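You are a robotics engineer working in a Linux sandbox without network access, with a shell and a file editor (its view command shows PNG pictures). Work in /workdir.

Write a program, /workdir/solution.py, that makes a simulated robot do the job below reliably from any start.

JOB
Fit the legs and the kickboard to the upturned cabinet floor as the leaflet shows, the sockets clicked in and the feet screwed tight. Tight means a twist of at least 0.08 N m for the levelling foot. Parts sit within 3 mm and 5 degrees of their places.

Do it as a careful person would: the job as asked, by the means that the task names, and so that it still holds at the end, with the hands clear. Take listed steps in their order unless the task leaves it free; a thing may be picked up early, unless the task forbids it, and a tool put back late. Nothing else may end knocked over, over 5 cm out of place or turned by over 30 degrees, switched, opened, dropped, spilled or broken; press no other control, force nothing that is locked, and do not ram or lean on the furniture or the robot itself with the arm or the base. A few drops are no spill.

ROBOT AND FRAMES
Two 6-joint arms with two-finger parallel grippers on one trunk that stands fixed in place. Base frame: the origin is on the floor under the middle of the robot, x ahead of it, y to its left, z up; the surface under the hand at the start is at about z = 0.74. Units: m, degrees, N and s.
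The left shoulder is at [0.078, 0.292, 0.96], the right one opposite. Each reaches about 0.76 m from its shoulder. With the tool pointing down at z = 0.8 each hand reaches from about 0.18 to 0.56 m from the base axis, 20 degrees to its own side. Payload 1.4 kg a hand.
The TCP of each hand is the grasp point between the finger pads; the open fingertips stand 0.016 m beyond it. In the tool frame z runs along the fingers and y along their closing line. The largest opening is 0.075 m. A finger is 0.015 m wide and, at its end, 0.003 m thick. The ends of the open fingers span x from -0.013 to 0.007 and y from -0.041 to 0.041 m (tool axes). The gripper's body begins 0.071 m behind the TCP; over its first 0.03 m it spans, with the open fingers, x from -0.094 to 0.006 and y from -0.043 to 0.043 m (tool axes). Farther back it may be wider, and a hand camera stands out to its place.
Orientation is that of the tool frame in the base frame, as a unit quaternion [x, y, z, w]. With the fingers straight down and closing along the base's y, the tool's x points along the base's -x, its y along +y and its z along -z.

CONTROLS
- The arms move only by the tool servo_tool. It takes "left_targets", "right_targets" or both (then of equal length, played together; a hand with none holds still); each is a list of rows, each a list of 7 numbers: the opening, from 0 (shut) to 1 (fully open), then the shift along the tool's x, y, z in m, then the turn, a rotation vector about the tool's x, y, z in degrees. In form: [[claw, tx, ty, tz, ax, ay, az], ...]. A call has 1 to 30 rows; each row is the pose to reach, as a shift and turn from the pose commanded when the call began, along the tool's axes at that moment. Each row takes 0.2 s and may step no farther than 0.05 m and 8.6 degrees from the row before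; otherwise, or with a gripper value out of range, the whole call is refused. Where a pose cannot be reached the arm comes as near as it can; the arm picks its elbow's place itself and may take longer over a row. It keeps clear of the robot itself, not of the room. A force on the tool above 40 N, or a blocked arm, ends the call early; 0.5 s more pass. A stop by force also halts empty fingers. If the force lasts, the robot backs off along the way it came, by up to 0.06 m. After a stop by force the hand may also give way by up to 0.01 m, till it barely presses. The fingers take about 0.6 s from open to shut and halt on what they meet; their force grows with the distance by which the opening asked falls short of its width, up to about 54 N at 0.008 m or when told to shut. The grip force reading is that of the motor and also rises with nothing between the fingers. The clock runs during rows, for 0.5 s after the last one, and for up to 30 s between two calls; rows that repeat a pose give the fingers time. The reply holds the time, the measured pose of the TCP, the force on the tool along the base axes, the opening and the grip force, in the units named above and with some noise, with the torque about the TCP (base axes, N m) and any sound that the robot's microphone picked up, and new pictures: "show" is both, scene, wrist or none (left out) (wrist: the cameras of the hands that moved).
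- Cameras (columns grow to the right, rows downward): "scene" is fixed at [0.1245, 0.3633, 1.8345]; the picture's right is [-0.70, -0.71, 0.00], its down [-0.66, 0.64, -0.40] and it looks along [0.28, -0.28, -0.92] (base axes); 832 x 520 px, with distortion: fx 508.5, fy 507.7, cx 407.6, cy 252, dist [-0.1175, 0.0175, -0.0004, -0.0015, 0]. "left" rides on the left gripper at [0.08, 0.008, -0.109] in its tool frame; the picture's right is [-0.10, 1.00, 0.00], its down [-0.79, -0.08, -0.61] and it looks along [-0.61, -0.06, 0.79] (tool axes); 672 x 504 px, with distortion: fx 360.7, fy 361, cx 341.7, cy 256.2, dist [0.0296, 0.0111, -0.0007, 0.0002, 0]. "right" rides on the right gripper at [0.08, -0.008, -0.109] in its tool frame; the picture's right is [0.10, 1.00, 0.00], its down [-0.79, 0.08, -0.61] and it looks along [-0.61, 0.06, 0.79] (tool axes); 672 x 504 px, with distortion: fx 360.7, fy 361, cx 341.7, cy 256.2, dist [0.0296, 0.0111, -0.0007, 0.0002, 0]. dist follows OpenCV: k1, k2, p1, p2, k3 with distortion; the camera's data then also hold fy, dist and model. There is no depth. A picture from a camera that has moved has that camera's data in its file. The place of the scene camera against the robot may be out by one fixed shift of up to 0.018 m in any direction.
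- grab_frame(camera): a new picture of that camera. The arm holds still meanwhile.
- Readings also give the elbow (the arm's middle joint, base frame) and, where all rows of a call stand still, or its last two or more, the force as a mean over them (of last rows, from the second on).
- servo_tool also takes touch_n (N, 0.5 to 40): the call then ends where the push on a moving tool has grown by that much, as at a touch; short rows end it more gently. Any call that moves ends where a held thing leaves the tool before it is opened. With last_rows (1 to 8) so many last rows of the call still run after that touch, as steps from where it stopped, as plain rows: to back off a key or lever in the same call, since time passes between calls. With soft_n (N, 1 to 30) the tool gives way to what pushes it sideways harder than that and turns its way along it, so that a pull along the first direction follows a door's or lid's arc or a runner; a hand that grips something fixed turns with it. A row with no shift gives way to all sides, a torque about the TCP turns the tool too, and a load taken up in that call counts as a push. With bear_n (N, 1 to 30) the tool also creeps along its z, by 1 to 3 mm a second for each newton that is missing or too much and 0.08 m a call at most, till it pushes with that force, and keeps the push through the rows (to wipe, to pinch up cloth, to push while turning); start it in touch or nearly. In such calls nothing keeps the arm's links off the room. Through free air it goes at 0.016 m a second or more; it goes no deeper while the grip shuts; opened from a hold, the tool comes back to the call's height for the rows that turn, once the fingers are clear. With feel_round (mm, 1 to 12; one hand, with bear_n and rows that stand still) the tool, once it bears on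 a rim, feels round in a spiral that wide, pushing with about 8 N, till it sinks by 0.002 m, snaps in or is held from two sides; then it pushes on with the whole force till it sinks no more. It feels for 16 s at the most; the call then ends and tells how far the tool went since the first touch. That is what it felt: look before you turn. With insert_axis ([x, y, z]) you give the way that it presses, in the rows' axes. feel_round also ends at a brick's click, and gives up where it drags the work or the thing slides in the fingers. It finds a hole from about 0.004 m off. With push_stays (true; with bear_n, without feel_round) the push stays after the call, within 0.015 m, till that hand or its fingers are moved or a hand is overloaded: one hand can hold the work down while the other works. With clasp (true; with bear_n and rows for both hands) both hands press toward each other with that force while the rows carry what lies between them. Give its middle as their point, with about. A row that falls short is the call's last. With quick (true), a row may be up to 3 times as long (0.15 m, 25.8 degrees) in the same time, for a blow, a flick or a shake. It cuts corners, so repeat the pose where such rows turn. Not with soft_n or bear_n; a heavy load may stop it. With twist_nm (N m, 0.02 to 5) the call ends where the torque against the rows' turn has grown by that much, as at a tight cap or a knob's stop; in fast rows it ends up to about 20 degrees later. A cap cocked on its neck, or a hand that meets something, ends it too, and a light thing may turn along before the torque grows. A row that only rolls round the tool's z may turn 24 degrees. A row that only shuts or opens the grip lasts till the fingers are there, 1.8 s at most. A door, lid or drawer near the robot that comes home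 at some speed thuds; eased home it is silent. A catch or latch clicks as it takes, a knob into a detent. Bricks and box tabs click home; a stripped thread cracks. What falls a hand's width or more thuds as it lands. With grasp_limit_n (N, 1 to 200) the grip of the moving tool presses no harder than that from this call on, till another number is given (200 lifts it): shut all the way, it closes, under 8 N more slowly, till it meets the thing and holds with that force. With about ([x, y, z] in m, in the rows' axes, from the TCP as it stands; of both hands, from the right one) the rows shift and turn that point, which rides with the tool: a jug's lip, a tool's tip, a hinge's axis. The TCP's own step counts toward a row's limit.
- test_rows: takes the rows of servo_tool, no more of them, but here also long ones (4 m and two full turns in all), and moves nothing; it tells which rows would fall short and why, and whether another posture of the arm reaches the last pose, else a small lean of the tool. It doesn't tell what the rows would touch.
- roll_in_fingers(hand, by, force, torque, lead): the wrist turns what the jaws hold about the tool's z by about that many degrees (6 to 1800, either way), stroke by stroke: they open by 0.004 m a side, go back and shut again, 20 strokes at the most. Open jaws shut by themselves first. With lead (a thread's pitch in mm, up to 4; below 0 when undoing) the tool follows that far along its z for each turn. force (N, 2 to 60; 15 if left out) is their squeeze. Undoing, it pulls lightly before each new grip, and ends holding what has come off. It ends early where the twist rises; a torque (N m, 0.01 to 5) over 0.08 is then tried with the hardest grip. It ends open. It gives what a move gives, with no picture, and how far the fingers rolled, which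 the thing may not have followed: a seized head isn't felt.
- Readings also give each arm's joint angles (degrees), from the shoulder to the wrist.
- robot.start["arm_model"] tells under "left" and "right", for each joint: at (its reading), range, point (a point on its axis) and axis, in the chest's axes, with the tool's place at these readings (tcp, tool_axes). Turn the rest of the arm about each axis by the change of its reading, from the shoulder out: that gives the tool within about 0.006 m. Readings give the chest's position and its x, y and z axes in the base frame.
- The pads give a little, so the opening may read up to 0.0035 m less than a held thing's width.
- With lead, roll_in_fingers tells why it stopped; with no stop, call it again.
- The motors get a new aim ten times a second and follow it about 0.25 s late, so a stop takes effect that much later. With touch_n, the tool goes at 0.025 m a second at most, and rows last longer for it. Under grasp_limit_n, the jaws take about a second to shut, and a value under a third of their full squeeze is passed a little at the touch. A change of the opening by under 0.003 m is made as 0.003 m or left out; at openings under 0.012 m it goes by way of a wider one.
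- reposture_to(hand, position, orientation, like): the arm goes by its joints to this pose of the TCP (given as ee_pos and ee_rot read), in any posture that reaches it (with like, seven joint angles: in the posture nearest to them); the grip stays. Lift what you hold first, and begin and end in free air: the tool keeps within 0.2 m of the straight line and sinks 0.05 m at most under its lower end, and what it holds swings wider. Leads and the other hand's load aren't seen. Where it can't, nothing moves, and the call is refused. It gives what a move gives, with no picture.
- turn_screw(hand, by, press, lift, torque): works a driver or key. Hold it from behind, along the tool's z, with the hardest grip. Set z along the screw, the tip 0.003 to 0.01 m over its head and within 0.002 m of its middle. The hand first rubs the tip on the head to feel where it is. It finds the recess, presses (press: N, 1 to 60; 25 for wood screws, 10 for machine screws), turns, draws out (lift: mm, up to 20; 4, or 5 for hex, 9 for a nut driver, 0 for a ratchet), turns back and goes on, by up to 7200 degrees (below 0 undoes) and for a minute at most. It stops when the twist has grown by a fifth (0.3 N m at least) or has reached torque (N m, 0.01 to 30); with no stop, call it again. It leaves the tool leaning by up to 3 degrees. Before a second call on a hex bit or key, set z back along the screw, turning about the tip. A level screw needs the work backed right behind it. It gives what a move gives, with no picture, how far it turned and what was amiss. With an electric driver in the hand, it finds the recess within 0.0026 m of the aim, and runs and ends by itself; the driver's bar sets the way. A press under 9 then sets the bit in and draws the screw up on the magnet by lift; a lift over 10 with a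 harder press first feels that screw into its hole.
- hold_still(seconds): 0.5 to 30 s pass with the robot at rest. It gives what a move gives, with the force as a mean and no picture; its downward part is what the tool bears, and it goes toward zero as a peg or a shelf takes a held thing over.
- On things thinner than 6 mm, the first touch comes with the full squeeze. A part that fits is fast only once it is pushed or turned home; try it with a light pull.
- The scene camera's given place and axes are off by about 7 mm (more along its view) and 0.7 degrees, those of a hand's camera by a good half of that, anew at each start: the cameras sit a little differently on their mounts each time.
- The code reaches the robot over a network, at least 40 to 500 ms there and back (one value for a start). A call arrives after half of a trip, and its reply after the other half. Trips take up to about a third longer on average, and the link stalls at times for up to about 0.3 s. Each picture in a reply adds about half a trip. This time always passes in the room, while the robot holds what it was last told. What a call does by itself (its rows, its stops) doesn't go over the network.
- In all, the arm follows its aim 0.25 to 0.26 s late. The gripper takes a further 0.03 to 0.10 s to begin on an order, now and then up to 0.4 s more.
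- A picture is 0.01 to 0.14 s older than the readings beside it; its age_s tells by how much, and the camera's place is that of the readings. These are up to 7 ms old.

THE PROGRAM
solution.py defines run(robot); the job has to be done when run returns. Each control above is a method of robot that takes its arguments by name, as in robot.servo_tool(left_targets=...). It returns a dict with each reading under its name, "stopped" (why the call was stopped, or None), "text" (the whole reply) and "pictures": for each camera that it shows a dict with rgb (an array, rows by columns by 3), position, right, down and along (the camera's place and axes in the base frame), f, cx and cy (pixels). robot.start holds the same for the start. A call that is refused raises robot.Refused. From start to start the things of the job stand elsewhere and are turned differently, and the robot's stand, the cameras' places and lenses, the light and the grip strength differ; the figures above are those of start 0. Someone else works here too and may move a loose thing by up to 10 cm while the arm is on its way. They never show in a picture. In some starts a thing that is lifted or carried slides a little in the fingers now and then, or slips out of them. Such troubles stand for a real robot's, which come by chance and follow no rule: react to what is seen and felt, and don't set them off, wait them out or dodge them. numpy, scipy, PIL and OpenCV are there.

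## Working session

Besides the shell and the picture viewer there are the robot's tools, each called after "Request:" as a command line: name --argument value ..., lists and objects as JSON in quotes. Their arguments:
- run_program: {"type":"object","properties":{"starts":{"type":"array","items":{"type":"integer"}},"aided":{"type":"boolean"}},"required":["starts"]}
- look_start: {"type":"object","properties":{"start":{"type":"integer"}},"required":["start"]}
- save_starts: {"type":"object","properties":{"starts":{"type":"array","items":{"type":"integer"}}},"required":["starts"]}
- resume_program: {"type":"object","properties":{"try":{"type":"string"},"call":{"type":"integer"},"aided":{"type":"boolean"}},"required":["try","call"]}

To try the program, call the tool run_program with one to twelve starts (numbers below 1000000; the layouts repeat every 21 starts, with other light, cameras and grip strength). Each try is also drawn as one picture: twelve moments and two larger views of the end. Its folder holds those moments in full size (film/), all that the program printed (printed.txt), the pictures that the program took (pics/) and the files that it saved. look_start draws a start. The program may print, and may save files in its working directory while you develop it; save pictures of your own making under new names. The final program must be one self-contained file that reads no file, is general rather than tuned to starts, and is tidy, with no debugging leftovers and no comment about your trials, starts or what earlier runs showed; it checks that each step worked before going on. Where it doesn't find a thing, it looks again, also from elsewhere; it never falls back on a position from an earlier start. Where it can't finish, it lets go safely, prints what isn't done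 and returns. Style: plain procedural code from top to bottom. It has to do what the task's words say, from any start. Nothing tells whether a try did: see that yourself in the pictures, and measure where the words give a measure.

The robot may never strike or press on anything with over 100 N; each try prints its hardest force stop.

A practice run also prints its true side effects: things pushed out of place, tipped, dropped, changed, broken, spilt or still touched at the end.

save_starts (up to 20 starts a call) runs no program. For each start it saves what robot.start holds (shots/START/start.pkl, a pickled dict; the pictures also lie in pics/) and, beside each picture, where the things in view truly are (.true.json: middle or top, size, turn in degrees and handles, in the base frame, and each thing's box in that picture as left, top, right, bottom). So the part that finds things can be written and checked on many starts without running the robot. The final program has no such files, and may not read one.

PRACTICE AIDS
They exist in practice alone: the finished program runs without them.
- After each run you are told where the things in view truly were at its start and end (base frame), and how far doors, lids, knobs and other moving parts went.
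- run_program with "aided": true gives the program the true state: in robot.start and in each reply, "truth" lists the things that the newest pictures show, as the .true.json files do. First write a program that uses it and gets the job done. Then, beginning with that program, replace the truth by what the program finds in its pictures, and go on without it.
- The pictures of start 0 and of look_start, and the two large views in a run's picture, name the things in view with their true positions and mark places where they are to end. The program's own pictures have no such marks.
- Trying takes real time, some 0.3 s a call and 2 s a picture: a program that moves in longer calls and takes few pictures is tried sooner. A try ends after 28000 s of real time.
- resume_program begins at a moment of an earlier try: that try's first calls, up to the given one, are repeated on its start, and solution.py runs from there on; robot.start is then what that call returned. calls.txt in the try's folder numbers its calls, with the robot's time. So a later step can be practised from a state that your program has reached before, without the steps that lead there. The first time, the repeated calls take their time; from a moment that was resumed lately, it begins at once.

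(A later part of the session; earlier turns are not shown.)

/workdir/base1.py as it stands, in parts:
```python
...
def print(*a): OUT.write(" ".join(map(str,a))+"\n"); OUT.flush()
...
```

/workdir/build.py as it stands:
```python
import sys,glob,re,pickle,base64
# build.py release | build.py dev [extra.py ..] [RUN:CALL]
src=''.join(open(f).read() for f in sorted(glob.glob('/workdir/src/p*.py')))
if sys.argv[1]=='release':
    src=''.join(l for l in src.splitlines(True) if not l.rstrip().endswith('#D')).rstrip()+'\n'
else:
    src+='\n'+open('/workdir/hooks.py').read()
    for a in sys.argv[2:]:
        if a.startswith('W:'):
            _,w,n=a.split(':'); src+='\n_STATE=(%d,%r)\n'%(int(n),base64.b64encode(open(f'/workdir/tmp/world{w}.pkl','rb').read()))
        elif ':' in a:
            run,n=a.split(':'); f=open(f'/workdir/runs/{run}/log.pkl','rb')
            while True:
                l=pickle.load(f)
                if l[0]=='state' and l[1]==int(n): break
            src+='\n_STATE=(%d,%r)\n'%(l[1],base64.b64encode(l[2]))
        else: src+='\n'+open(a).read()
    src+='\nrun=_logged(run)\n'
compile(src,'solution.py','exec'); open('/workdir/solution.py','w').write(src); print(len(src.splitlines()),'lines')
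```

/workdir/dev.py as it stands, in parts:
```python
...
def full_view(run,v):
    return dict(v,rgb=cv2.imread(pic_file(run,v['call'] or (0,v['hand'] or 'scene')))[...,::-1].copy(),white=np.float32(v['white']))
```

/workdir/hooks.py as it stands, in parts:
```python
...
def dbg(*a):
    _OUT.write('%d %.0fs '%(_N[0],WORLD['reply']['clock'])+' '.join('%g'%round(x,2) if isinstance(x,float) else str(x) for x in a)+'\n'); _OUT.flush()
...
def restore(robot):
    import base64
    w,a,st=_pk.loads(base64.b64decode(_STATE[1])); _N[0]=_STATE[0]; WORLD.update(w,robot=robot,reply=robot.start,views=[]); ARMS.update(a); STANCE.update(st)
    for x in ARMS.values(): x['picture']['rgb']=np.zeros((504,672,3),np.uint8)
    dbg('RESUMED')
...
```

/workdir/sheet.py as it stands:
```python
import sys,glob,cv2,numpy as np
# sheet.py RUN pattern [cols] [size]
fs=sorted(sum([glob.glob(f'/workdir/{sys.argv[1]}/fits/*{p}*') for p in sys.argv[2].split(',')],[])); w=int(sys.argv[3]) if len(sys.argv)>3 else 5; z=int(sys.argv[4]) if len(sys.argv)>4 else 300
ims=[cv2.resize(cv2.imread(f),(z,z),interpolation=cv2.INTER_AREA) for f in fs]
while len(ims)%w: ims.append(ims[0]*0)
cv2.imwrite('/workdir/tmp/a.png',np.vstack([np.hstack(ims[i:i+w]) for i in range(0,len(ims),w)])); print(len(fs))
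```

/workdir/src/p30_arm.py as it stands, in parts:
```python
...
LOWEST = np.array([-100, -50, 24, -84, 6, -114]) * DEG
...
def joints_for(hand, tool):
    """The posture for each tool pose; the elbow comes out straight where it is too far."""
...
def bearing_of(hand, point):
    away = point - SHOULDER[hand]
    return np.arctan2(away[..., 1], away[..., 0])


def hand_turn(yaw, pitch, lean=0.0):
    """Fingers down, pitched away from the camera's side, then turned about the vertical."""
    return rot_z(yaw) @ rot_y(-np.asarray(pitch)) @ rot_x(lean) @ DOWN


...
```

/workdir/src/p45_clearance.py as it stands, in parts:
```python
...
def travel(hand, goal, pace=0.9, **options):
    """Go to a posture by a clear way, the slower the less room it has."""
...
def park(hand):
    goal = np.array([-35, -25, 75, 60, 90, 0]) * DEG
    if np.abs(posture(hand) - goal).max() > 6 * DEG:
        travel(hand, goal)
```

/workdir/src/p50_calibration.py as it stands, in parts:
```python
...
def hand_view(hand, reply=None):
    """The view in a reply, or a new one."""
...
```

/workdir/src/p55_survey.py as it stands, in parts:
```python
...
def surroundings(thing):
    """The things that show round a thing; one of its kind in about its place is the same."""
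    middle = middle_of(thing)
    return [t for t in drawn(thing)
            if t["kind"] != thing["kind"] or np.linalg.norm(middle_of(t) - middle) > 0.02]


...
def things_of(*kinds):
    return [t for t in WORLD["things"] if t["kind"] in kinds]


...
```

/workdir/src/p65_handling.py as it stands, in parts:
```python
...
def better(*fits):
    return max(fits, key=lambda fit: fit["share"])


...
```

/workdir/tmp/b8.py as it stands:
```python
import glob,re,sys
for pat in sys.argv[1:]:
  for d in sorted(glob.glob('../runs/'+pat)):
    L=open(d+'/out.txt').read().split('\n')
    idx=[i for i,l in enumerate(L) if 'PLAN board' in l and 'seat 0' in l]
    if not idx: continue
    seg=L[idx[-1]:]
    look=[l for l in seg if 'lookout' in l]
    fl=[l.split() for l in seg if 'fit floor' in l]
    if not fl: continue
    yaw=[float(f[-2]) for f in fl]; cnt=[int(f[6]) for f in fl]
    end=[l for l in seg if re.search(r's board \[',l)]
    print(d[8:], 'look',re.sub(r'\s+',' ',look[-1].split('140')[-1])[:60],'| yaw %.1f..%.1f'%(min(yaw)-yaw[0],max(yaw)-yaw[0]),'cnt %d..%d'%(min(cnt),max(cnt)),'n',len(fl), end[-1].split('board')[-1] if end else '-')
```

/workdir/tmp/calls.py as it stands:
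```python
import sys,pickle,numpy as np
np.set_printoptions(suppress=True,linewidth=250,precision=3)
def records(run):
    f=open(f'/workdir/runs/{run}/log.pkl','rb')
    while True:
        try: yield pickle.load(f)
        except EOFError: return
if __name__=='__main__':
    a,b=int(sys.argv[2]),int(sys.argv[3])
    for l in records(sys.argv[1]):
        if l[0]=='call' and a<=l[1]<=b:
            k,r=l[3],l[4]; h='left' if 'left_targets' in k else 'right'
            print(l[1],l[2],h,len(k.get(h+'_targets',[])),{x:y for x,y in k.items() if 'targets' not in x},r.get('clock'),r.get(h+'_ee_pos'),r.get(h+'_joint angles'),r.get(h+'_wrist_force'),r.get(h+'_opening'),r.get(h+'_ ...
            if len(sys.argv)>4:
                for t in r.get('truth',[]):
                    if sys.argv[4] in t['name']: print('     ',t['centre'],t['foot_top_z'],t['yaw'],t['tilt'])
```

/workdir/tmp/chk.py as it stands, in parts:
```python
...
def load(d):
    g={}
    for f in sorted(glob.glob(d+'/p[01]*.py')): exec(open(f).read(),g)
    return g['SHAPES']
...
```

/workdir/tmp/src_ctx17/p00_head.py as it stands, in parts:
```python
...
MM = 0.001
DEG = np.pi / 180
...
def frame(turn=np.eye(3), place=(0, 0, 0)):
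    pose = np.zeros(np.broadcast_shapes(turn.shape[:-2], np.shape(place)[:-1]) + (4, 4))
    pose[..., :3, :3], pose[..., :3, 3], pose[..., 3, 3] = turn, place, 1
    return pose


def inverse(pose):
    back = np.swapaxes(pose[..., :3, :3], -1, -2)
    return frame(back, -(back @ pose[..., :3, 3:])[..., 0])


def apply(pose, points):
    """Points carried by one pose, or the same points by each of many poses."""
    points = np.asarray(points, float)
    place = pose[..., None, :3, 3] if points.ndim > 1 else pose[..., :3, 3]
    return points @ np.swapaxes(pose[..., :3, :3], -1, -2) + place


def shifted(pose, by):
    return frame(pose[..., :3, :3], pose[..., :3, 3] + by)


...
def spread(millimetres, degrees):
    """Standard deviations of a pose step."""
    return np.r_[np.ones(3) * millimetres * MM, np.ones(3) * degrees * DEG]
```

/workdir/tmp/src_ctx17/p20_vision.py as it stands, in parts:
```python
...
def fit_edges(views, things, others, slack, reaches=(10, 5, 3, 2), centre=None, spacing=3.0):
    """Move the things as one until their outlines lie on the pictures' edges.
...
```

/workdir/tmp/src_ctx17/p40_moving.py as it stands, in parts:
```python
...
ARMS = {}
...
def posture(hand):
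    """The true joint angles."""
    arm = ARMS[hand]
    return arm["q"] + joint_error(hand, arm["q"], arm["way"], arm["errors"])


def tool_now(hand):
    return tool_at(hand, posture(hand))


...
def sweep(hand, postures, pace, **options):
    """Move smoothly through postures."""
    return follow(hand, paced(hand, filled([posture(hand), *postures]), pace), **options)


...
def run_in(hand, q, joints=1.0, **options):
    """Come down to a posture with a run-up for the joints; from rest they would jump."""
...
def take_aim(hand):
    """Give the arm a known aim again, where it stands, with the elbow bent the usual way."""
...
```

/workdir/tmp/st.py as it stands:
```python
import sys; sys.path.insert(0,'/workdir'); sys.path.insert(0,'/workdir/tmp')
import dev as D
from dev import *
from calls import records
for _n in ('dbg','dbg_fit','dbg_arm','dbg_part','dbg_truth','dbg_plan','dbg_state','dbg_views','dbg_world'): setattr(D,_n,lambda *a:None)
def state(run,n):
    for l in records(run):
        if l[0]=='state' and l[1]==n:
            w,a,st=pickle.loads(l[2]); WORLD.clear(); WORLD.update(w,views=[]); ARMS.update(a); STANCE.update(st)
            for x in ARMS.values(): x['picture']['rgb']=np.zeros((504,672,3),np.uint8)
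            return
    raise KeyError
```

View /workdir/tmp/a.png

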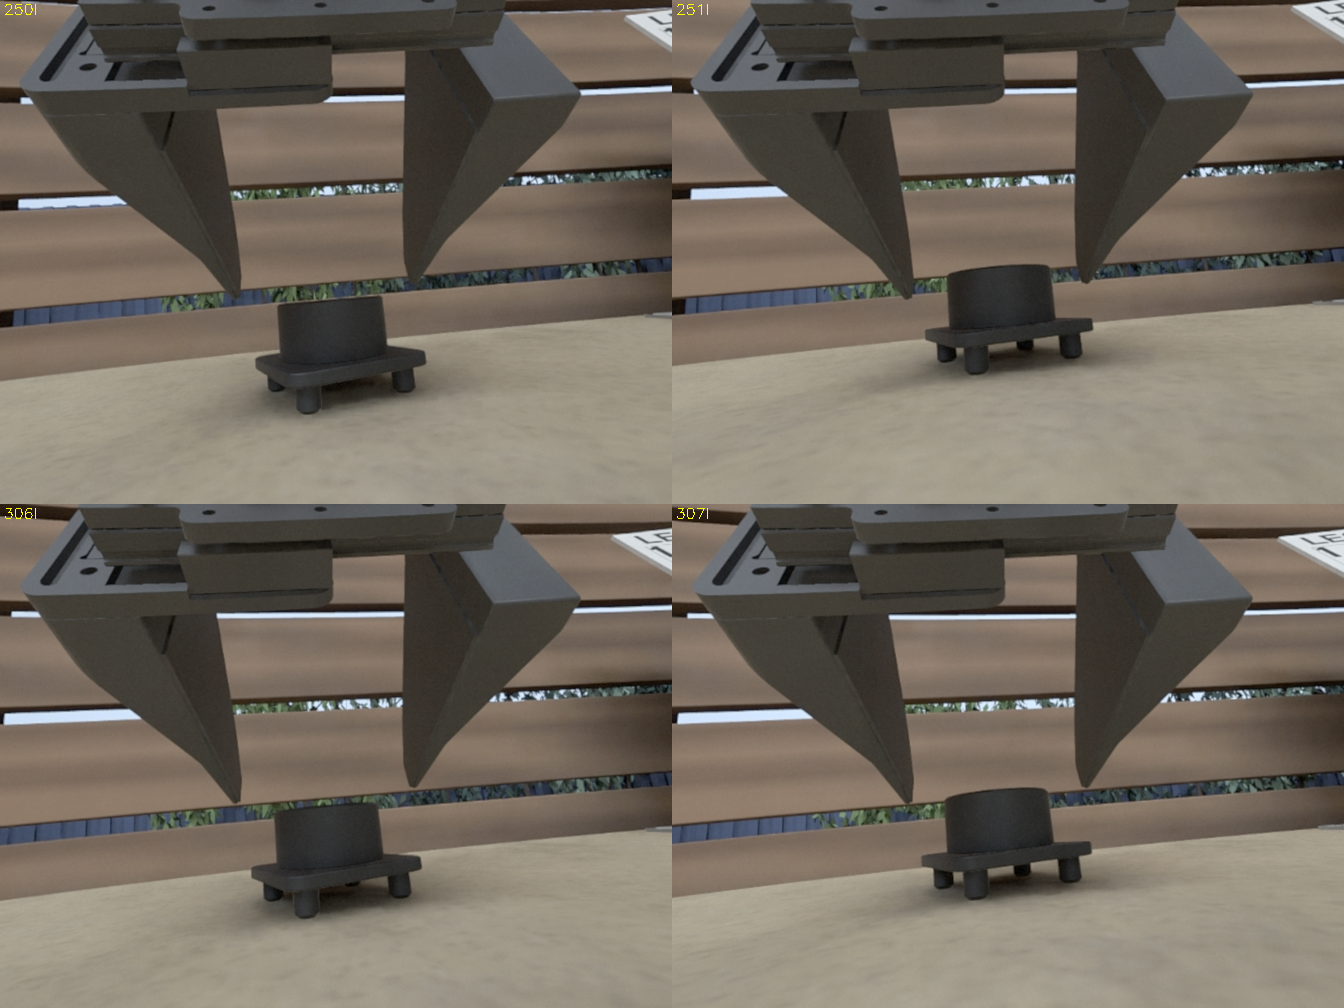

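```bash
cd /workdir/tmp; python3 - <<'E'
from calls import *
for run,a,b in (('045_start80',207,216),('034_start17',138,144)):
  for l in records(run):
    if l[0]=='call' and a<=l[1]<=b:
        r=l[4]; print(l[1],l[2],r.get('left_ee_pos'),r.get('left_joint angles'),[(t['centre'],t['yaw'],t['tilt']) for t in r.get('truth',[]) if 'socket' in t['name'] and t['centre'][0]>.75])
E
```

```text
207 servo_tool [0.3724, 0.0915, 0.8228] [33.0, 27.4, 0.0, 106.8, 31.5, 89.1, 2.4] [([0.811, 0.247, 0.759], -73.0, 0)]
208 servo_tool [0.7719, 0.2543, 0.8615] [3.2, 66.9, 0.0, 54.8, -11.6, 88.0, 0.1] [([0.811, 0.247, 0.759], -73.0, 0)]
209 reposture_to [0.7715, 0.2536, 0.8627] [3.3, 66.7, 0.0, 54.9, -11.5, 88.1, 0.1] [([0.811, 0.247, 0.759], -73.0, 0)]
210 servo_tool [0.7845, 0.2578, 0.8299] [2.6, 75.8, 0.0, 42.6, -6.2, 86.7, -1.1] [([0.811, 0.247, 0.759], -73.0, 0)]
211 servo_tool [0.7808, 0.2475, 0.8077] [3.7, 77.6, 0.0, 43.5, -8.1, 87.9, -0.3] [([0.811, 0.247, 0.759], -73.0, 0)]
212 servo_tool [0.792, 0.2466, 0.7909] [3.7, 85.8, 0.0, 30.5, -3.6, 87.8, -0.1] [([0.811, 0.247, 0.759], -73.0, 0)]
213 servo_tool [0.7945, 0.2463, 0.7908] [3.7, 88.1, 0.0, 25.6, -0.9, 88.0, -0.1] [([0.811, 0.247, 0.759], -73.0, 0)]
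214 servo_tool [0.7957, 0.2461, 0.792] [3.7, 88.5, 0.0, 24.9, -0.9, 88.0, -0.1] [([0.812, 0.247, 0.759], -73.0, 0)]
215 servo_tool [0.794, 0.2461, 0.8167] [3.7, 82.1, 0.0, 33.1, -3.7, 88.0, -0.1] [([0.815, 0.246, 0.781], -73.0, 1)]
216 reposture_to [0.793, 0.2464, 0.8146] [3.7, 81.9, 0.0, 33.8, -4.1, 87.9, -0.1] [([0.815, 0.246, 0.781], -73.0, 1)]
138 servo_tool [0.3718, 0.0936, 0.8278] [33.1, 27.9, 0.0, 104.6, 35.0, 89.0, -0.9] [([0.811, 0.247, 0.759], -73.0, 0)]
139 servo_tool [0.7652, 0.2537, 0.8321] [3.4, 68.9, 0.0, 55.4, -11.4, 88.5, 0.3] [([0.811, 0.247, 0.759], -73.0, 0)]
140 servo_tool [0.7843, 0.2601, 0.8306] [2.5, 75.7, 0.0, 42.3, -5.5, 87.0, -0.9] [([0.811, 0.247, 0.759], -73.0, 0)]
141 servo_tool [0.7801, 0.2484, 0.8073] [3.8, 77.3, 0.0, 44.2, -8.6, 88.6, 0.4] [([0.811, 0.247, 0.759], -73.0, 0)]
142 servo_tool [0.7915, 0.2469, 0.792] [3.7, 84.8, 0.0, 32.7, -5.2, 88.3, 0.2] [([0.811, 0.247, 0.759], -73.0, 0)]
143 servo_tool [0.7928, 0.247, 0.7933] [3.8, 85.3, 0.0, 31.6, -4.8, 88.4, 0.2] [([0.811, 0.248, 0.759], -73.0, 0)]
144 servo_tool [0.7928, 0.2468, 0.8231] [3.8, 81.1, 0.0, 33.1, -1.9, 88.4, 0.2] [([0.811, 0.248, 0.786], -73.0, 0)]
```

```bash
cd /workdir; python3 sheet.py runs/049_start122 '0244_,0247_,0250_,0251_,0300_,0306_,0307_,0309_' 4 400
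```

```text
8
```

View /workdir/tmp/a.png

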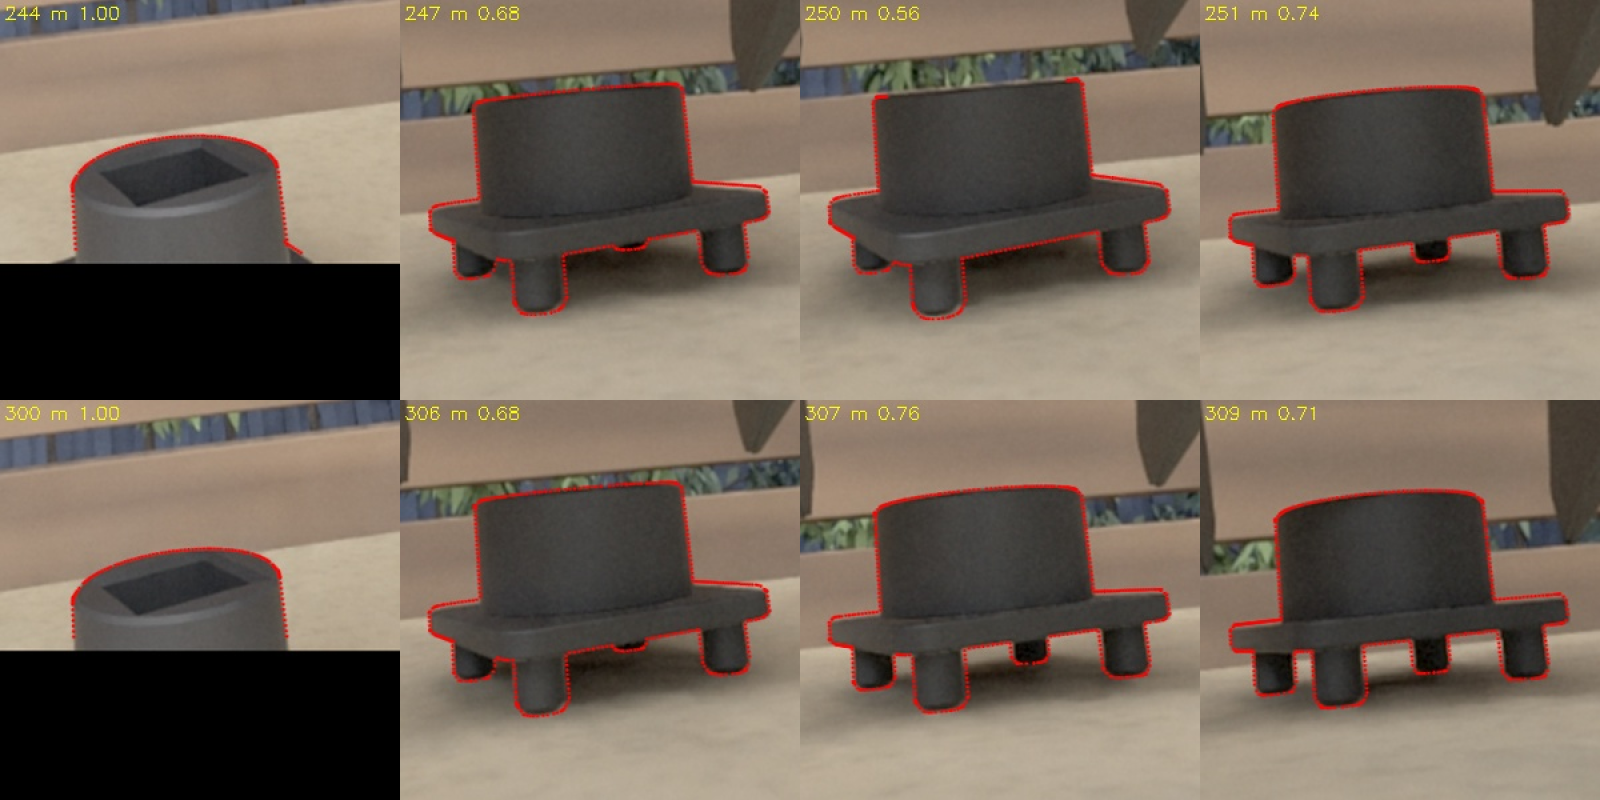

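```bash
cd /workdir; export OMP_NUM_THREADS=1 OPENBLAS_NUM_THREADS=1; cat > tmp/n2.py <<'E'
import sys; sys.path.insert(0,'/workdir'); sys.path.insert(0,'/workdir/tmp')
from st import *
for run,a,b in (('049_start122',116,122),('049_start122',244,252),('049_start122',300,310),('045_start80',208,218)):
    seen=set()
    for l in records(run):
        if l[0]=='fit' and a<=l[1]<=b and l[1] not in seen:
            seen.add(l[1]); v=full_view('runs/'+run,l[3][0]); t=dict(l[4][0],pose=l[6]['pose'])
            out=[]
            for dx in (0,.005,.01):
                f=fit_edges([v],[dict(t,pose=shifted(t['pose'],(dx,0,0)))],l[5],spread(20,5),(8,5,4,3,3,2,2))
                out.append(f)
            f=better(*out); P=f['pose']
            rel=inverse(v['tool'])@P
            print(run,l[1],'old %.2f'%l[6]['share'],(l[6]['pose'][:3,3]/MM).round(1),'free',[round(o['share'],2) for o in out],[round(o['pose'][0,3]/MM,1) for o in out],(P[:3,3]/MM).round(1),'zaxis',(P[:2,2]/DEG).round(1),'in tool',(apply(rel,(0,0,.033))/MM).round(1))
E
python3 tmp/n2.py
```

```text
049_start122 116 old 0.96 [689.9 143.5 737. ] free [np.float64(0.96), np.float64(0.36), np.float64(0.35)] [np.float64(689.8), np.float64(695.5), np.float64(693.1)] [689.8 143.5 737.1] zaxis [ 0.4 -0.1] in tool [ 45.2 -10.8  60. ]
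049_start122 119 old 0.63 [689.4 141.8 737. ] free [np.float64(0.71), np.float64(0.37), np.float64(0.33)] [np.float64(689.1), np.float64(698.2), np.float64(699.4)] [689.1 142.  737. ] zaxis [ 1.  -0.6] in tool [ 6.7  0.7 32.7]
049_start122 120 old 0.72 [690.1 141.9 737.7] free [np.float64(0.76), np.float64(0.32), np.float64(0.35)] [np.float64(690.3), np.float64(693.3), np.float64(698.1)] [690.3 141.5 737.9] zaxis [-0.1  0.5] in tool [-2.9 -4.1  7.5]
049_start122 121 old 0.67 [690.3 141.8 740.2] free [np.float64(0.68), np.float64(0.46), np.float64(0.25)] [np.float64(690.4), np.float64(692.0), np.float64(703.5)] [690.4 141.8 740.3] zaxis [-0.5 -0.1] in tool [-10.7   0.9   6.4]
049_start122 244 old 1.00 [800.6 246.8 736.4] free [np.float64(0.99), np.float64(0.99), np.float64(0.99)] [np.float64(800.6), np.float64(800.6), np.float64(800.6)] [800.6 246.8 736.4] zaxis [ 0.1 -0.1] in tool [58.  -2.1 71.6]
049_start122 247 old 0.68 [802.3 245.5 736.7] free [np.float64(0.69), np.float64(0.69), np.float64(0.69)] [np.float64(802.1), np.float64(802.0), np.float64(802.0)] [802.1 245.6 736.2] zaxis [ 1.6 -0.6] in tool [-2.4 -2.7 35.5]
049_start122 250 old 0.56 [803.3 245.4 736.2] free [np.float64(0.72), np.float64(0.72), np.float64(0.72)] [np.float64(803.0), np.float64(803.0), np.float64(803.0)] [803.  245.5 735.9] zaxis [ 1.4 -0.4] in tool [ 4.4 -2.6 37. ]
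049_start122 251 old 0.74 [809.8 244.8 736.8] free [np.float64(0.74), np.float64(0.74), np.float64(0.74)] [np.float64(809.8), np.float64(809.8), np.float64(809.8)] [809.8 244.8 736.8] zaxis [ 0.1 -0.1] in tool [-6.8 -2.1 30. ]
049_start122 300 old 1.00 [810.7 245.2 735.8] free [np.float64(1.0), np.float64(1.0), np.float64(1.0)] [np.float64(810.6), np.float64(810.7), np.float64(810.7)] [810.6 245.2 735.8] zaxis [ 0.3 -0.1] in tool [61.6  7.1 70.1]
049_start122 303 old 0.69 [813.4 245.3 736.9] free [np.float64(0.68), np.float64(0.68), np.float64(0.68)] [np.float64(813.4), np.float64(813.4), np.float64(813.4)] [813.4 245.4 736.9] zaxis [ 0.1 -0.2] in tool [-3.3  1.3 37.7]
049_start122 306 old 0.68 [814.  245.2 736.5] free [np.float64(0.71), np.float64(0.71), np.float64(0.71)] [np.float64(813.5), np.float64(813.5), np.float64(813.5)] [813.5 245.4 736.1] zaxis [ 1.7 -0.6] in tool [ 4.7 -0.9 39.4]
049_start122 307 old 0.76 [822.2 244.7 736.4] free [np.float64(0.76), np.float64(0.76), np.float64(0.76)] [np.float64(822.2), np.float64(822.2), np.float64(822.2)] [822.2 244.7 736.3] zaxis [ 0.1 -0.1] in tool [-0.1 -0.4 35.7]
049_start122 308 old 0.75 [822.8 244.9 736.7] free [np.float64(0.76), np.float64(0.76), np.float64(0.76)] [np.float64(822.7), np.float64(822.7), np.float64(822.7)] [822.7 244.9 736.7] zaxis [ 0.1 -0.1] in tool [-0.1 -0.2 35.8]
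049_start122 309 old 0.71 [821.7 244.9 736.7] free [np.float64(0.71), np.float64(0.71), np.float64(0.71)] [np.float64(821.6), np.float64(821.6), np.float64(821.6)] [821.6 244.9 736.7] zaxis [ 0.2 -0.1] in tool [-11.2  -0.   34.1]
045_start80 208 old 0.91 [801.6 244.  737.3] free [np.float64(0.91), np.float64(0.91), np.float64(0.91)] [np.float64(801.6), np.float64(801.6), np.float64(801.6)] [801.6 244.  737.3] zaxis [ 0.  -0.1] in tool [55.2 -3.1 65.8]
045_start80 211 old 0.68 [802.4 243.2 736.6] free [np.float64(0.67), np.float64(0.68), np.float64(0.67)] [np.float64(802.4), np.float64(802.4), np.float64(802.4)] [802.4 243.2 736.5] zaxis [ 0.3 -0.1] in tool [ 7.9 -0.7 37.9]
045_start80 212 old 0.76 [806.  242.9 737. ] free [np.float64(0.76), np.float64(0.76), np.float64(0.76)] [np.float64(805.9), np.float64(805.9), np.float64(805.9)] [805.9 242.9 737. ] zaxis [0.1 0. ] in tool [-4.  -0.7 22.8]
045_start80 213 old 0.73 [810.2 242.5 736.9] free [np.float64(0.72), np.float64(0.72), np.float64(0.72)] [np.float64(810.2), np.float64(810.2), np.float64(810.2)] [810.2 242.5 736.9] zaxis [ 0.1 -0. ] in tool [-4.5 -0.6 24.5]
045_start80 218 old 0.71 [414.4 -35.7 823.7] free [np.float64(0.72), np.float64(0.32), np.float64(0.3)] [np.float64(414.4), np.float64(418.9), np.float64(419.9)] [414.4 -35.7 823.7] zaxis [-2. -0.] in tool [-4.5 -0.4 24.6]
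```

```bash
cd /workdir; ls exp*.py | tail -3; cat > exp60.py <<'E'
def run(robot):
    restore(robot)
    hand='left'
    thing=[t for t in things_of('socket') if 'seat' not in t][0]
    park('right')
    c=thing['pose'][:3,3]; b=bearing_of(hand,c); out=np.array([np.cos(b),np.sin(b),0])
    def pose(r,z,s): return frame(hand_turn(b,s*DEG),(*(c-r*out)[:2],z))
    travel(hand,joints_for(hand,pose(.07,.83,60)),claw=1.0)
    take_aim(hand)
    q0=joints_for(hand,pose(.05,.80,62))
    dbg('q0',q0/DEG)
    run_in(hand,q0)
    for j3 in (55,50,45,40,36,33,30,27,24,21,24,27,30,33,36,40,50):
        best=None
        for r in np.arange(-.03,.09,.0002):
            q=joints_for(hand,pose(r,.80,62))
            if best is None or abs(q[2]-j3*DEG)<best[0]: best=(abs(q[2]-j3*DEG),q)
        q=best[1]
        LOWEST[2]=18*DEG
        reply=sweep(hand,[q],.15,rest=4,show='wrist')
        v=hand_view(hand,reply)
        f=better(*(fit_edges([v],[dict(thing,pose=shifted(thing['pose'],d*out))],surroundings(thing),spread(20,3),(12,8,5,4,3,3,2,2)) for d in (0,.006,.012)))
        P=f['pose']; T=tool_now(hand)
        dbg('J3',j3,'read',reply['left_joint angles'],'true',(posture(hand)/DEG).round(1),'lag',((ARMS[hand]['aim']-ARMS[hand]['q'])/DEG).round(1),'tcp',(T[:3,3]/MM).round(1),'sock',(P[:3,3]/MM).round(1),(P[:2,2]/DEG).round(1),'%.2f'%f['share'],'rel',((P[:3,3]-T[:3,3])/MM).round(1),reply['stopped'])
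E
python3 build.py dev exp60.py 049_start122:243
```

```text
exp7.py
exp8.py
exp9.py
3049 lines
```

Request:
resume_program --try "049_start122" --call 243 --aided true

```text
start 122: the program ran to its end; ended at 679 s after 21 calls; force stops 0; side effects: none; picture: runs/050_start122/film.png
truly, at the start (base frame, m): cabinet floor middle [0.439, -0.021, 0.748], turned -96.0 degrees; cabinet leg middle [0.447, 0.359, 0.787], turned -102.0 degrees; cabinet leg middle [0.452, 0.219, 0.787], turned 2.0 degrees; cabinet leg middle [0.569, 0.35, 0.787], turned 27.0 degrees; cabinet leg middle [0.426, 0.44, 0.787], turned 0.0 degrees; plinth clip middle [0.398, -0.341, 0.748], turned -68.0 degrees; plinth clip middle [0.317, -0.292, 0.748], turned 172.0 degrees; green kickboard middle [0.609, -0.02, 0.803], turned -90.0 degrees; leg socket middle [0.529, 0.266, 0.759], turned 54.0 degrees; levelling foot middle [0.457, -0.259, 0.783], turned -41.0 degrees; leg socket middle [0.811, 0.247, 0.759], turned -73.0 degrees; levelling foot middle [0.665, -0.316, 0.772], turned -29.0 degrees; leg socket middle [0.327, 0.284, 0.759], turned -138.0 degrees; levelling foot middle [0.372, -0.448, 0.772], turned 4.0 degrees; leg socket middle [0.7, 0.145, 0.759], turned -77.0 degrees; levelling foot middle [0.476, -0.454, 0.772], turned 130.0 degrees
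truly, at the end (base frame, m): cabinet floor middle [0.438, -0.021, 0.748], turned -96.0 degrees; cabinet leg middle [0.447, 0.359, 0.787], turned -102.0 degrees; cabinet leg middle [0.452, 0.219, 0.787], turned 2.0 degrees; cabinet leg middle [0.569, 0.35, 0.787], turned 27.0 degrees; cabinet leg middle [0.426, 0.44, 0.787], turned 0.0 degrees; plinth clip middle [0.398, -0.341, 0.748], turned -68.0 degrees; plinth clip middle [0.317, -0.292, 0.748], turned 172.0 degrees; green kickboard middle [0.609, -0.02, 0.803], turned -90.0 degrees; levelling foot middle [0.457, -0.259, 0.783], turned -41.0 degrees; leg socket middle [0.811, 0.247, 0.759], turned -73.0 degrees; levelling foot middle [0.665, -0.316, 0.772], turned -29.0 degrees; levelling foot middle [0.372, -0.448, 0.772], turned 4.0 degrees; leg socket middle [0.479, -0.141, 0.766], turned -6.0 degrees; levelling foot middle [0.476, -0.454, 0.772], turned 130.0 degrees
```

```bash
cd /workdir; cat runs/050_start122/out.txt | cut -c1-260; python3 -c "
import pickle
s=pickle.load(open('shots/17/start.pkl','rb'))
for j in s['arm_model']['left']['joints'] if 'joints' in s['arm_model']['left'] else [s['arm_model']['left']]: print(j)
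"
```

```text
243 622s RESUMED
245 627s resync l [-0.1  1.9  0.9 -0.9  0.8  0.7] [ 0.1 -0.2  0.  -0.  -0.1 -0.1]
245 628s q0 [ 4.2  69.94 58.43 -9.48 89.97  0.02]
248 635s J3 55 read [4.2, 70.7, 0.0, 55.0, -11.1, 89.6, 1.1] true [ 4.3 71.6 55.5 -8.7 90.1  0.4] lag [ 0.2  1.8 -1.7  1.8 -0.9  0.5] tcp [753.  248.  799.1] sock [800.6 245.2 737.6] [ 1.1 -0.4] 0.72 rel [ 47.6  -2.8 -61.6] None
249 637s J3 50 read [4.2, 72.9, 0.0, 50.1, -8.4, 89.5, 0.9] true [ 4.2 73.8 50.6 -6.  90.   0.4] lag [ 0.1  2.2 -1.9  1.7 -0.9 -0.9] tcp [760.5 247.9 800.9] sock [801.3 245.7 737.6] [-0.  -0.1] 0.67 rel [ 40.8  -2.2 -63.3] None
250 639s J3 45 read [4.2, 75.2, 0.0, 45.4, -6.0, 89.6, 0.8] true [ 4.3 76.1 45.9 -3.5 90.1  0.3] lag [ 0.1  2.2 -2.1  1.8 -0.5 -0.7] tcp [766.4 247.1 800. ] sock [801.3 245.3 737.3] [-0.3 -0.1] 0.65 rel [ 34.9  -1.8 -62.7] None
251 642s J3 40 read [4.2, 78.2, 0.0, 39.0, -2.5, 89.5, 0.8] true [ 4.3 79.2 39.5 -0.1 90.   0.2] lag [ 0.   1.7 -0.7  0.9 -0.9 -0.7] tcp [773.6 245.7 801. ] sock [801.8 244.7 737. ] [-0.3 -0.1] 0.65 rel [ 28.3  -1.  -64. ] None
252 645s J3 36 read [3.9, 79.7, 0.0, 36.0, -1.1, 89.6, 0.7] true [ 4.2 80.6 36.5  1.3 90.1  0.1] lag [-0.4  2.2 -1.7  1.5 -0.5 -0.6] tcp [776.6 247.4 800.9] sock [802.5 246.5 737. ] [-0.1 -0.2] 0.64 rel [ 25.9  -0.9 -64. ] None
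253 648s J3 33 read [3.8, 80.8, 0.0, 33.9, -0.2, 89.5, 0.7] true [ 4.2 81.8 34.4  2.2 90.   0.2] lag [-0.2  2.5 -2.6  2.2 -0.8 -0.7] tcp [778.7 247.6 800.3] sock [803.3 246.6 737.3] [ 0.1 -0.2] 0.61 rel [ 24.6  -1.  -63. ] None
254 651s J3 30 read [3.8, 82.9, 0.0, 29.6, 2.3, 89.5, 0.7] true [ 4.1 83.9 30.1  4.7 90.   0.1] lag [-0.1  1.9 -1.5  1.3 -0.4 -0.6] tcp [780.8 247.7 798.5] sock [805.6 246.3 737. ] [-0.2 -0.1] 0.65 rel [ 24.8  -1.3 -61.5] None
255 654s J3 27 read [3.9, 83.3, 0.0, 28.8, 2.5, 89.5, 0.7] true [ 4.1 84.3 29.3  4.9 90.   0.1] lag [-0.1  2.9 -3.5  2.5 -0.3 -0.6] tcp [781.9 247.9 799.5] sock [806.1 246.5 736.9] [ 0.2 -0.3] 0.62 rel [ 24.2  -1.4 -62.6] None
256 656s J3 24 read [3.9, 85.1, 0.0, 25.2, 4.3, 89.6, 0.7] true [ 4.2 86.1 25.8  6.8 90.1  0.1] lag [-0.1  2.5 -2.9  2.2 -0.4 -0.6] tcp [783.7 247.3 798.9] sock [809.  245.8 736.6] [-0.  -0.2] 0.63 rel [ 25.4  -1.6 -62.3] None
257 659s J3 21 read [3.9, 86.4, 0.0, 23.4, 5.9, 89.5, 0.7] true [ 4.2 87.4 23.9  8.4 90.   0.2] lag [-0.1  2.6 -3.9  2.1 -0.8 -0.7] tcp [781.4 246.7 791.4] sock [811.8 244.6 736.4] [ 1.4 -0.4] 0.72 rel [ 30.4  -2.1 -55. ] None
258 662s J3 24 read [3.9, 86.0, 0.0, 23.4, 5.8, 89.5, 0.7] true [ 4.1 87.  23.9  8.4 90.   0.1] lag [-0.1 -2.7  1.  -1.6 -0.4 -0.6] tcp [782.5 247.7 795.9] sock [810.  245.9 738.8] [ 1.3 -0.4] 0.71 rel [ 27.5  -1.8 -57.2] None
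259 665s J3 27 read [3.9, 83.8, 0.0, 27.2, 3.7, 89.5, 0.7] true [ 4.1 84.8 27.7  6.3 90.   0.1] lag [-0.  -1.9  0.2 -1.  -0.3 -0.6] tcp [782.1 248.1 801. ] sock [806.8 246.3 738.9] [-0.3  0.1] 0.63 rel [ 24.7  -1.8 -62.1] None
260 668s J3 30 read [4.2, 82.6, 0.0, 30.6, 1.9, 89.6, 0.7] true [ 4.2 83.6 31.1  4.5 90.1  0.1] lag [ 0.4 -2.1 -0.4 -0.6 -0.4 -0.6] tcp [778.8 247.1 795.1] sock [805.1 245.6 739.4] [ 1.2 -0.4] 0.72 rel [ 26.4  -1.5 -55.7] None
261 671s J3 33 read [4.2, 81.7, 0.0, 32.6, 1.0, 89.5, 0.7] true [ 4.2 82.7 33.1  3.6 90.   0.1] lag [ 0.2 -2.7  0.7 -1.4 -0.9 -0.6] tcp [776.9 246.8 794.4] sock [803.8 245.6 739.5] [ 1.4 -0.5] 0.69 rel [ 27.   -1.2 -54.9] None
262 674s J3 36 read [4.2, 79.8, 0.0, 36.2, -0.8, 89.5, 0.6] true [ 4.2 80.8 36.7  1.8 90.   0.1] lag [ 0.2 -2.2  0.2 -1.  -0.4 -0.6] tcp [774.6 247.1 796.6] sock [802.5 245.6 739.3] [ 1.3 -0.4] 0.71 rel [ 27.9  -1.5 -57.3] None
263 677s J3 40 read [4.2, 78.1, 0.0, 40.2, -2.5, 89.5, 0.7] true [ 4.3 79.1 40.7  0.  90.   0.1] lag [ 0.1 -2.5  0.2 -1.4 -0.3 -0.3] tcp [769.  247.1 792.3] sock [802.  245.7 739.6] [ 1.3 -0.4] 0.71 rel [ 33.   -1.3 -52.7] None
264 679s J3 50 read [4.2, 73.4, 0.0, 49.5, -7.4, 89.6, 0.6] true [ 4.3 74.4 50.  -4.8 90.1  0.1] lag [ 0.1 -2.5  0.7 -1.6 -0.4 -0.6] tcp [758.2 247.6 794.7] sock [801.9 245.6 739.6] [ 1.1 -0.3] 0.74 rel [ 43.7  -2.  -55. ] None
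264 679s STATE 
cpu 4 s
{'at': [-28.44, 23.79, 0.0, 80.96, 73.79, 90.95, -27.57], 'range': [[-148.0, 173.0], [-88.0, 118.0], [0.0, 0.0], [2.0, 175.0], [-88.0, 88.0], [2.0, 178.0], [-118.0, 118.0]], 'point': [[0.06, 0.3, -0.0409], [0.0776, 0.3095, 0.0], [0.0776, 0.3095, 0.0], [0.1712, 0.3602, 0.2416], [0.393, 0.4803, 0.2372], [0.4294, 0.5, 0.1643], [0.3952, 0.4822, 0.128]], 'axis': [[0.0, 0.0, -1.0], [-0.4762, 0.8794, 0.0], [0.0, 0.0, 0.0], [-0.4762, 0.8794, 0.0], [-0.4762, 0.8794, 0.0], [0.8791, 0.476, 0.0255], [-0.0145, -0.0268, 0.9995]], 'slides': [False, False, False, False, False, False, False], 'tcp': [0.3531, 0.485, -0.0036], 'tool_axes': [[-0.9998, -0.0151, -0.0149], [-0.0155, 0.9995, 0.0265], [0.0145, 0.0268, -0.9995]]}
```

```bash
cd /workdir
grep -h PLAN runs/04[589]_start*/out.txt -H | python3 -c "
import sys,re
for l in sys.stdin:
    m=re.findall(r'\[([^\]]*)\]',l); q=[float(x) for x in m[2].split()]
    if q[2]<42: print(l.split('/')[1], l.split(':',1)[1].strip()[:150])
"; cd tmp; python3 kn.py '049_start*' 2>&1 | tail -30; python3 b8.py '049_start*' | cut -c1-250
```

```text
045_start67 777 1894s PLAN board [609.  90. 803.] tilt 1 left seat None slant 48 pad [-30.   0. 105.] [  8.  78.  14.  78.  43. -76.] to [390. 500. 740.] tilt 0
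045_start68 186 462s PLAN leg [696. 224. 786.] tilt 0 left seat 2 slant 40 pad [ 0.  0. 62.] [  5.  71.  41.  31.  78. -14.]
045_start68 841 2166s PLAN board [553.  64. 803.] tilt 0 left seat 0 slant 18 pad [-10.   0. 103.] [ 23.  75.  14.  85.  73. -67.]
045_start69 194 490s PLAN leg [796. 403. 787.] tilt 0 left seat None slant 75 pad [ 0.  0. 84.] [-12.  81.  41. -15.  71.  -5.] to [344. 117. 756.] tilt 0
045_start69 196 500s PLAN leg [795. 403. 787.] tilt 0 left seat None slant 74 pad [-6. -2. 84.] [-13.  81.  41. -13.  66.  -7.] to [393. 126. 756.] tilt 0
045_start69 200 517s PLAN leg [795. 402. 787.] tilt 0 left seat None slant 75 pad [ 0.  0. 84.] [-12.  81.  40. -15.  69.  -6.] to [393. 126. 756.] tilt 0
045_start69 804 2070s PLAN board [610. 144. 803.] tilt 0 left seat 0 slant 45 pad [  0.   0. 105.] [  6.  78.  14.  81.  45. -79.]
045_start70 799 1957s PLAN board [660.  70. 803.] tilt 1 left seat 0 slant 45 pad [-10.   0. 105.] [ 12.  79.  14.  76.  46. -74.]
045_start73 747 1812s PLAN board [559. 122. 803.] tilt 0 left seat 0 slant 15 pad [  0.   0. 103.] [ 19.  75.  14.  87.  76. -71.]
045_start76 272 650s PLAN leg [675.  99. 787.] tilt 0 left seat None slant 45 pad [15.  0. 85.] [ 20.  72.  36.  30. 103.  14.] to [369.  66. 756.] tilt 0
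045_start76 273 659s PLAN leg [673.  99. 787.] tilt 0 left seat None slant 45 pad [13. -8. 85.] [ 21.  72.  35.  31. 105.  17.] to [419.  68. 756.] tilt 0
045_start76 988 2418s PLAN board [620.  79. 803.] tilt 0 right seat None slant 72 pad [130.  -0. 104.] [ 10.  78.  29.  44.  20. -59.] to [390. 500. 740.] tilt 0
045_start77 823 1925s PLAN board [574.  40. 803.] tilt 1 left seat 0 slant 30 pad [-10.   0. 104.] [ 21.  76.  14.  78.  62. -64.]
045_start78 856 2015s PLAN board [563. -17. 803.] tilt 1 right seat 0 slant 30 pad [ 10.  -0. 104.] [ 24.  76.  14.  78.  63. -63.]
045_start79 780 1899s PLAN board [563.  28. 804.] tilt 0 left seat 0 slant 30 pad [-10.   0. 104.] [ 23.  75.  14.  78.  62. -64.]
045_start80 207 513s PLAN socket [801. 245. 758.] tilt 0 left seat None slant 64 pad [-9.  4. 38.] [ 4. 86. 31. -1. 88. -1.] to [457.   7. 756.] tilt 0
045_start80 802 2015s PLAN board [603. -24. 803.] tilt 0 right seat 0 slant 48 pad [ 30.  -0. 105.] [ 15.  79.  14.  72.  44. -68.]
048_start102 723 1897s PLAN board [552. 123. 803.] tilt 0 left seat 0 slant 15 pad [  0.   0. 103.] [ 19.  68.  26.  81.  75. -71.]
048_start103 744 1865s PLAN board [612.  43. 804.] tilt 0 left seat None slant 57 pad [-40.   0. 105.] [ 10.  80.  14.  71.  34. -70.] to [550. 340. 740.] tilt 0
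048_start104 195 458s PLAN board [601.  29. 803.] tilt 0 left seat None slant 48 pad [-30.   0. 105.] [ 15.  79.  14.  72.  44. -69.] to [590. 340. 740.] tilt 0
048_start84 1154 2531s PLAN board [514.  29. 804.] tilt 1 left seat 0 slant 15 pad [  0.   0. 103.] [ 31.  72.  20.  81.  77. -58.]
048_start85 726 1886s PLAN board [564. 136. 802.] tilt 0 left seat None slant 15 pad [-20.   0. 103.] [ 16.  75.  14.  88.  76. -73.] to [510. 420. 740.] tilt 0
048_start87 831 1986s PLAN board [608.  78. 803.] tilt 0 left seat 0 slant 48 pad [-30.   0. 105.] [ 10.  79.  14.  78.  43. -76.]
048_start91 265 649s PLAN leg [751. 213. 785.] tilt 0 left seat None slant 57 pad [ 6.  6. 85.] [ 8. 73. 41.  9. 96.  4.] to [384.  29. 756.] tilt 0
048_start91 825 2073s PLAN board [659.  70. 803.] tilt 1 left seat 0 slant 45 pad [-10.   0. 105.] [ 12.  79.  14.  77.  46. -74.]
048_start91 898 2234s PLAN board [662.  68. 802.] tilt 2 left seat 0 slant 45 pad [-10.   0. 105.] [ 12.  79.  14.  78.  45. -75.]
048_start93 747 1837s PLAN board [562. 194. 803.] tilt 1 left seat 0 slant 15 pad [  0.   0. 103.] [ 12.  63.  38.  76.  75. -76.]
048_start96 793 1804s PLAN board [549.  27. 803.] tilt 1 left seat 0 slant 21 pad [-10.   0. 104.] [ 26.  75.  14.  82.  71. -62.]
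048_start97 268 644s PLAN leg [674.  99. 786.] tilt 0 left seat None slant 45 pad [12. -9. 85.] [ 20.  71.  37.  29. 103.  14.] to [365. 137. 756.] tilt 0
048_start97 901 2133s PLAN board [621.  80. 803.] tilt 0 left seat 0 slant 33 pad [-10.   0. 105.] [ 15.  77.  14.  80.  58. -73.]
049_start105 697 1824s PLAN board [514.  29. 802.] tilt 0 left seat 0 slant 15 pad [  0.   0. 103.] [ 30.  70.  25.  78.  76. -59.]
049_start106 655 1583s PLAN board [566. 136. 802.] tilt 0 left seat None slant 15 pad [-20.   0. 103.] [ 16.  73.  20.  84.  75. -73.] to [510. 420. 740.] tilt 0
049_start107 793 2010s PLAN board [603. 157. 803.] tilt 1 left seat 0 slant 33 pad [-10.   0. 105.] [  8.  76.  14.  84.  57. -78.]
049_start108 806 1847s PLAN board [608.  77. 803.] tilt 0 left seat 0 slant 48 pad [-30.   0. 105.] [  9.  79.  14.  78.  43. -76.]
049_start109 768 1792s PLAN board [609.  90. 803.] tilt 1 left seat None slant 48 pad [-30.   0. 105.] [  8.  78.  14.  78.  43. -76.] to [ 390. -260.  740.] tilt 
049_start112 911 2036s PLAN board [661.  70. 801.] tilt 0 left seat 0 slant 45 pad [-10.   0. 105.] [ 12.  79.  14.  76.  46. -74.]
049_start118 290 656s PLAN leg [675.  97. 787.] tilt 0 left seat None slant 45 pad [15.  0. 85.] [ 21.  72.  35.  30. 103.  14.] to [514. 142. 756.] tilt 0
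049_start118 847 1908s PLAN board [622.  78. 803.] tilt 1 left seat 0 slant 33 pad [-10.   0. 105.] [ 15.  77.  14.  80.  58. -73.]
049_start119 811 1920s PLAN board [574.  40. 804.] tilt 1 left seat 0 slant 30 pad [-10.   0. 104.] [ 22.  76.  14.  78.  62. -64.]
049_start122 243 622s PLAN socket [797. 246. 756.] tilt 0 left seat None slant 61 pad [-9.  4. 38.] [ 4. 88. 27.  6. 90.  0.] to [456.   9. 756.] tilt 0
049_start122 298 766s PLAN socket [806. 247. 756.] tilt 0 left seat None slant 64 pad [-9.  4. 38.] [ 4. 90. 23.  3. 89. -0.] to [456.  10. 756.] tilt 0
049_start124 715 1682s PLAN board [613.  43. 803.] tilt 1 left seat None slant 57 pad [-40.   0. 105.] [ 10.  80.  14.  70.  34. -71.] to [550. 340. 740.] tilt 0
049_start125 212 470s PLAN board [601.  28. 803.] tilt 0 left seat None slant 48 pad [-30.   0. 105.] [ 15.  79.  14.  72.  44. -69.] to [590. 380. 740.] tilt 0
049_start105 
049_start106 
049_start107 
049_start108 
049_start109 
049_start112 
049_start116 
049_start118 
049_start119 
049_start122 
049_start124 
049_start125 
049_start105 look  [1.45 1.57 1.59] [-278.77 -162.05 262.82] | yaw 0.0..0.0 cnt 309..364 n 9  [[0.9, -0.7, -0.0], [0.9, -1.1, 0.2]]
049_start106 look  [1.66 1.68 1.69] [-268.61 -184.4 241.53] | yaw 0.0..0.2 cnt 305..350 n 9  [[-0.4, 0.4, -1.6], [-0.4, 1.8, -2.8]]
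049_start107 look  [1.44 1.54 1.55] [-232.15 -219.73 226.55] | yaw -0.1..0.0 cnt 283..345 n 10  [[-0.4, -0.5, -0.2], [-0.4, -0.8, -0.4]]
049_start108 look  [1.28 1.41 1.54] [-175.28 -230.03 246.49] | yaw -0.1..0.1 cnt 298..354 n 11  [[-0.3, -1.7, 0.6], [-0.3, -1.4, 0.3]]
049_start109 look 812 1901s lookout 38 [2.36 2.52 2.89] [ 23.36 336.83 183.15] | yaw 0.0..0.1 cnt 367..424 n 9  [[-0.9, -0.1, -2.1], [-0.9, -0.6, -1.1]]
049_start112 look  [1.47 1.67 1.67] [-113.39 -308.97 169.59] | yaw 0.0..0.2 cnt 334..351 n 11  [[1.2, -0.4, -0.5], [1.2, -0.9, -0.1]]
049_start118 look  [1.5 1.6 1.66] [-185.59 -218.37 191.84] | yaw -0.1..0.0 cnt 171..226 n 10  [[0.0, -1.1, -0.2], [0.0, -0.7, -0.2]]
049_start119 look  [1.31 1.37 1.47] [-295.38 -22.47 152.76] | yaw 0.0..0.3 cnt 173..232 n 9  [[-0.8, -0.7, 0.2], [-0.8, -0.5, -0.9]]
049_start124 look  [1.58 1.61 1.63] [-152.47 -212.81 243.41] | yaw 0.0..0.1 cnt 168..219 n 10  [[-0.5, -1.3, 0.1], [-0.5, -0.7, -1.0]]
049_start125 look 861 1956s lookout 85 [1.9 2.06 2.1 ] [ -26.32 -277.49 253. ] | yaw 0.0..0.2 cnt 345..435 n 10  [[-2.3, 1.8, -2.2], [-2.3, 2.1, -1.6]]
```

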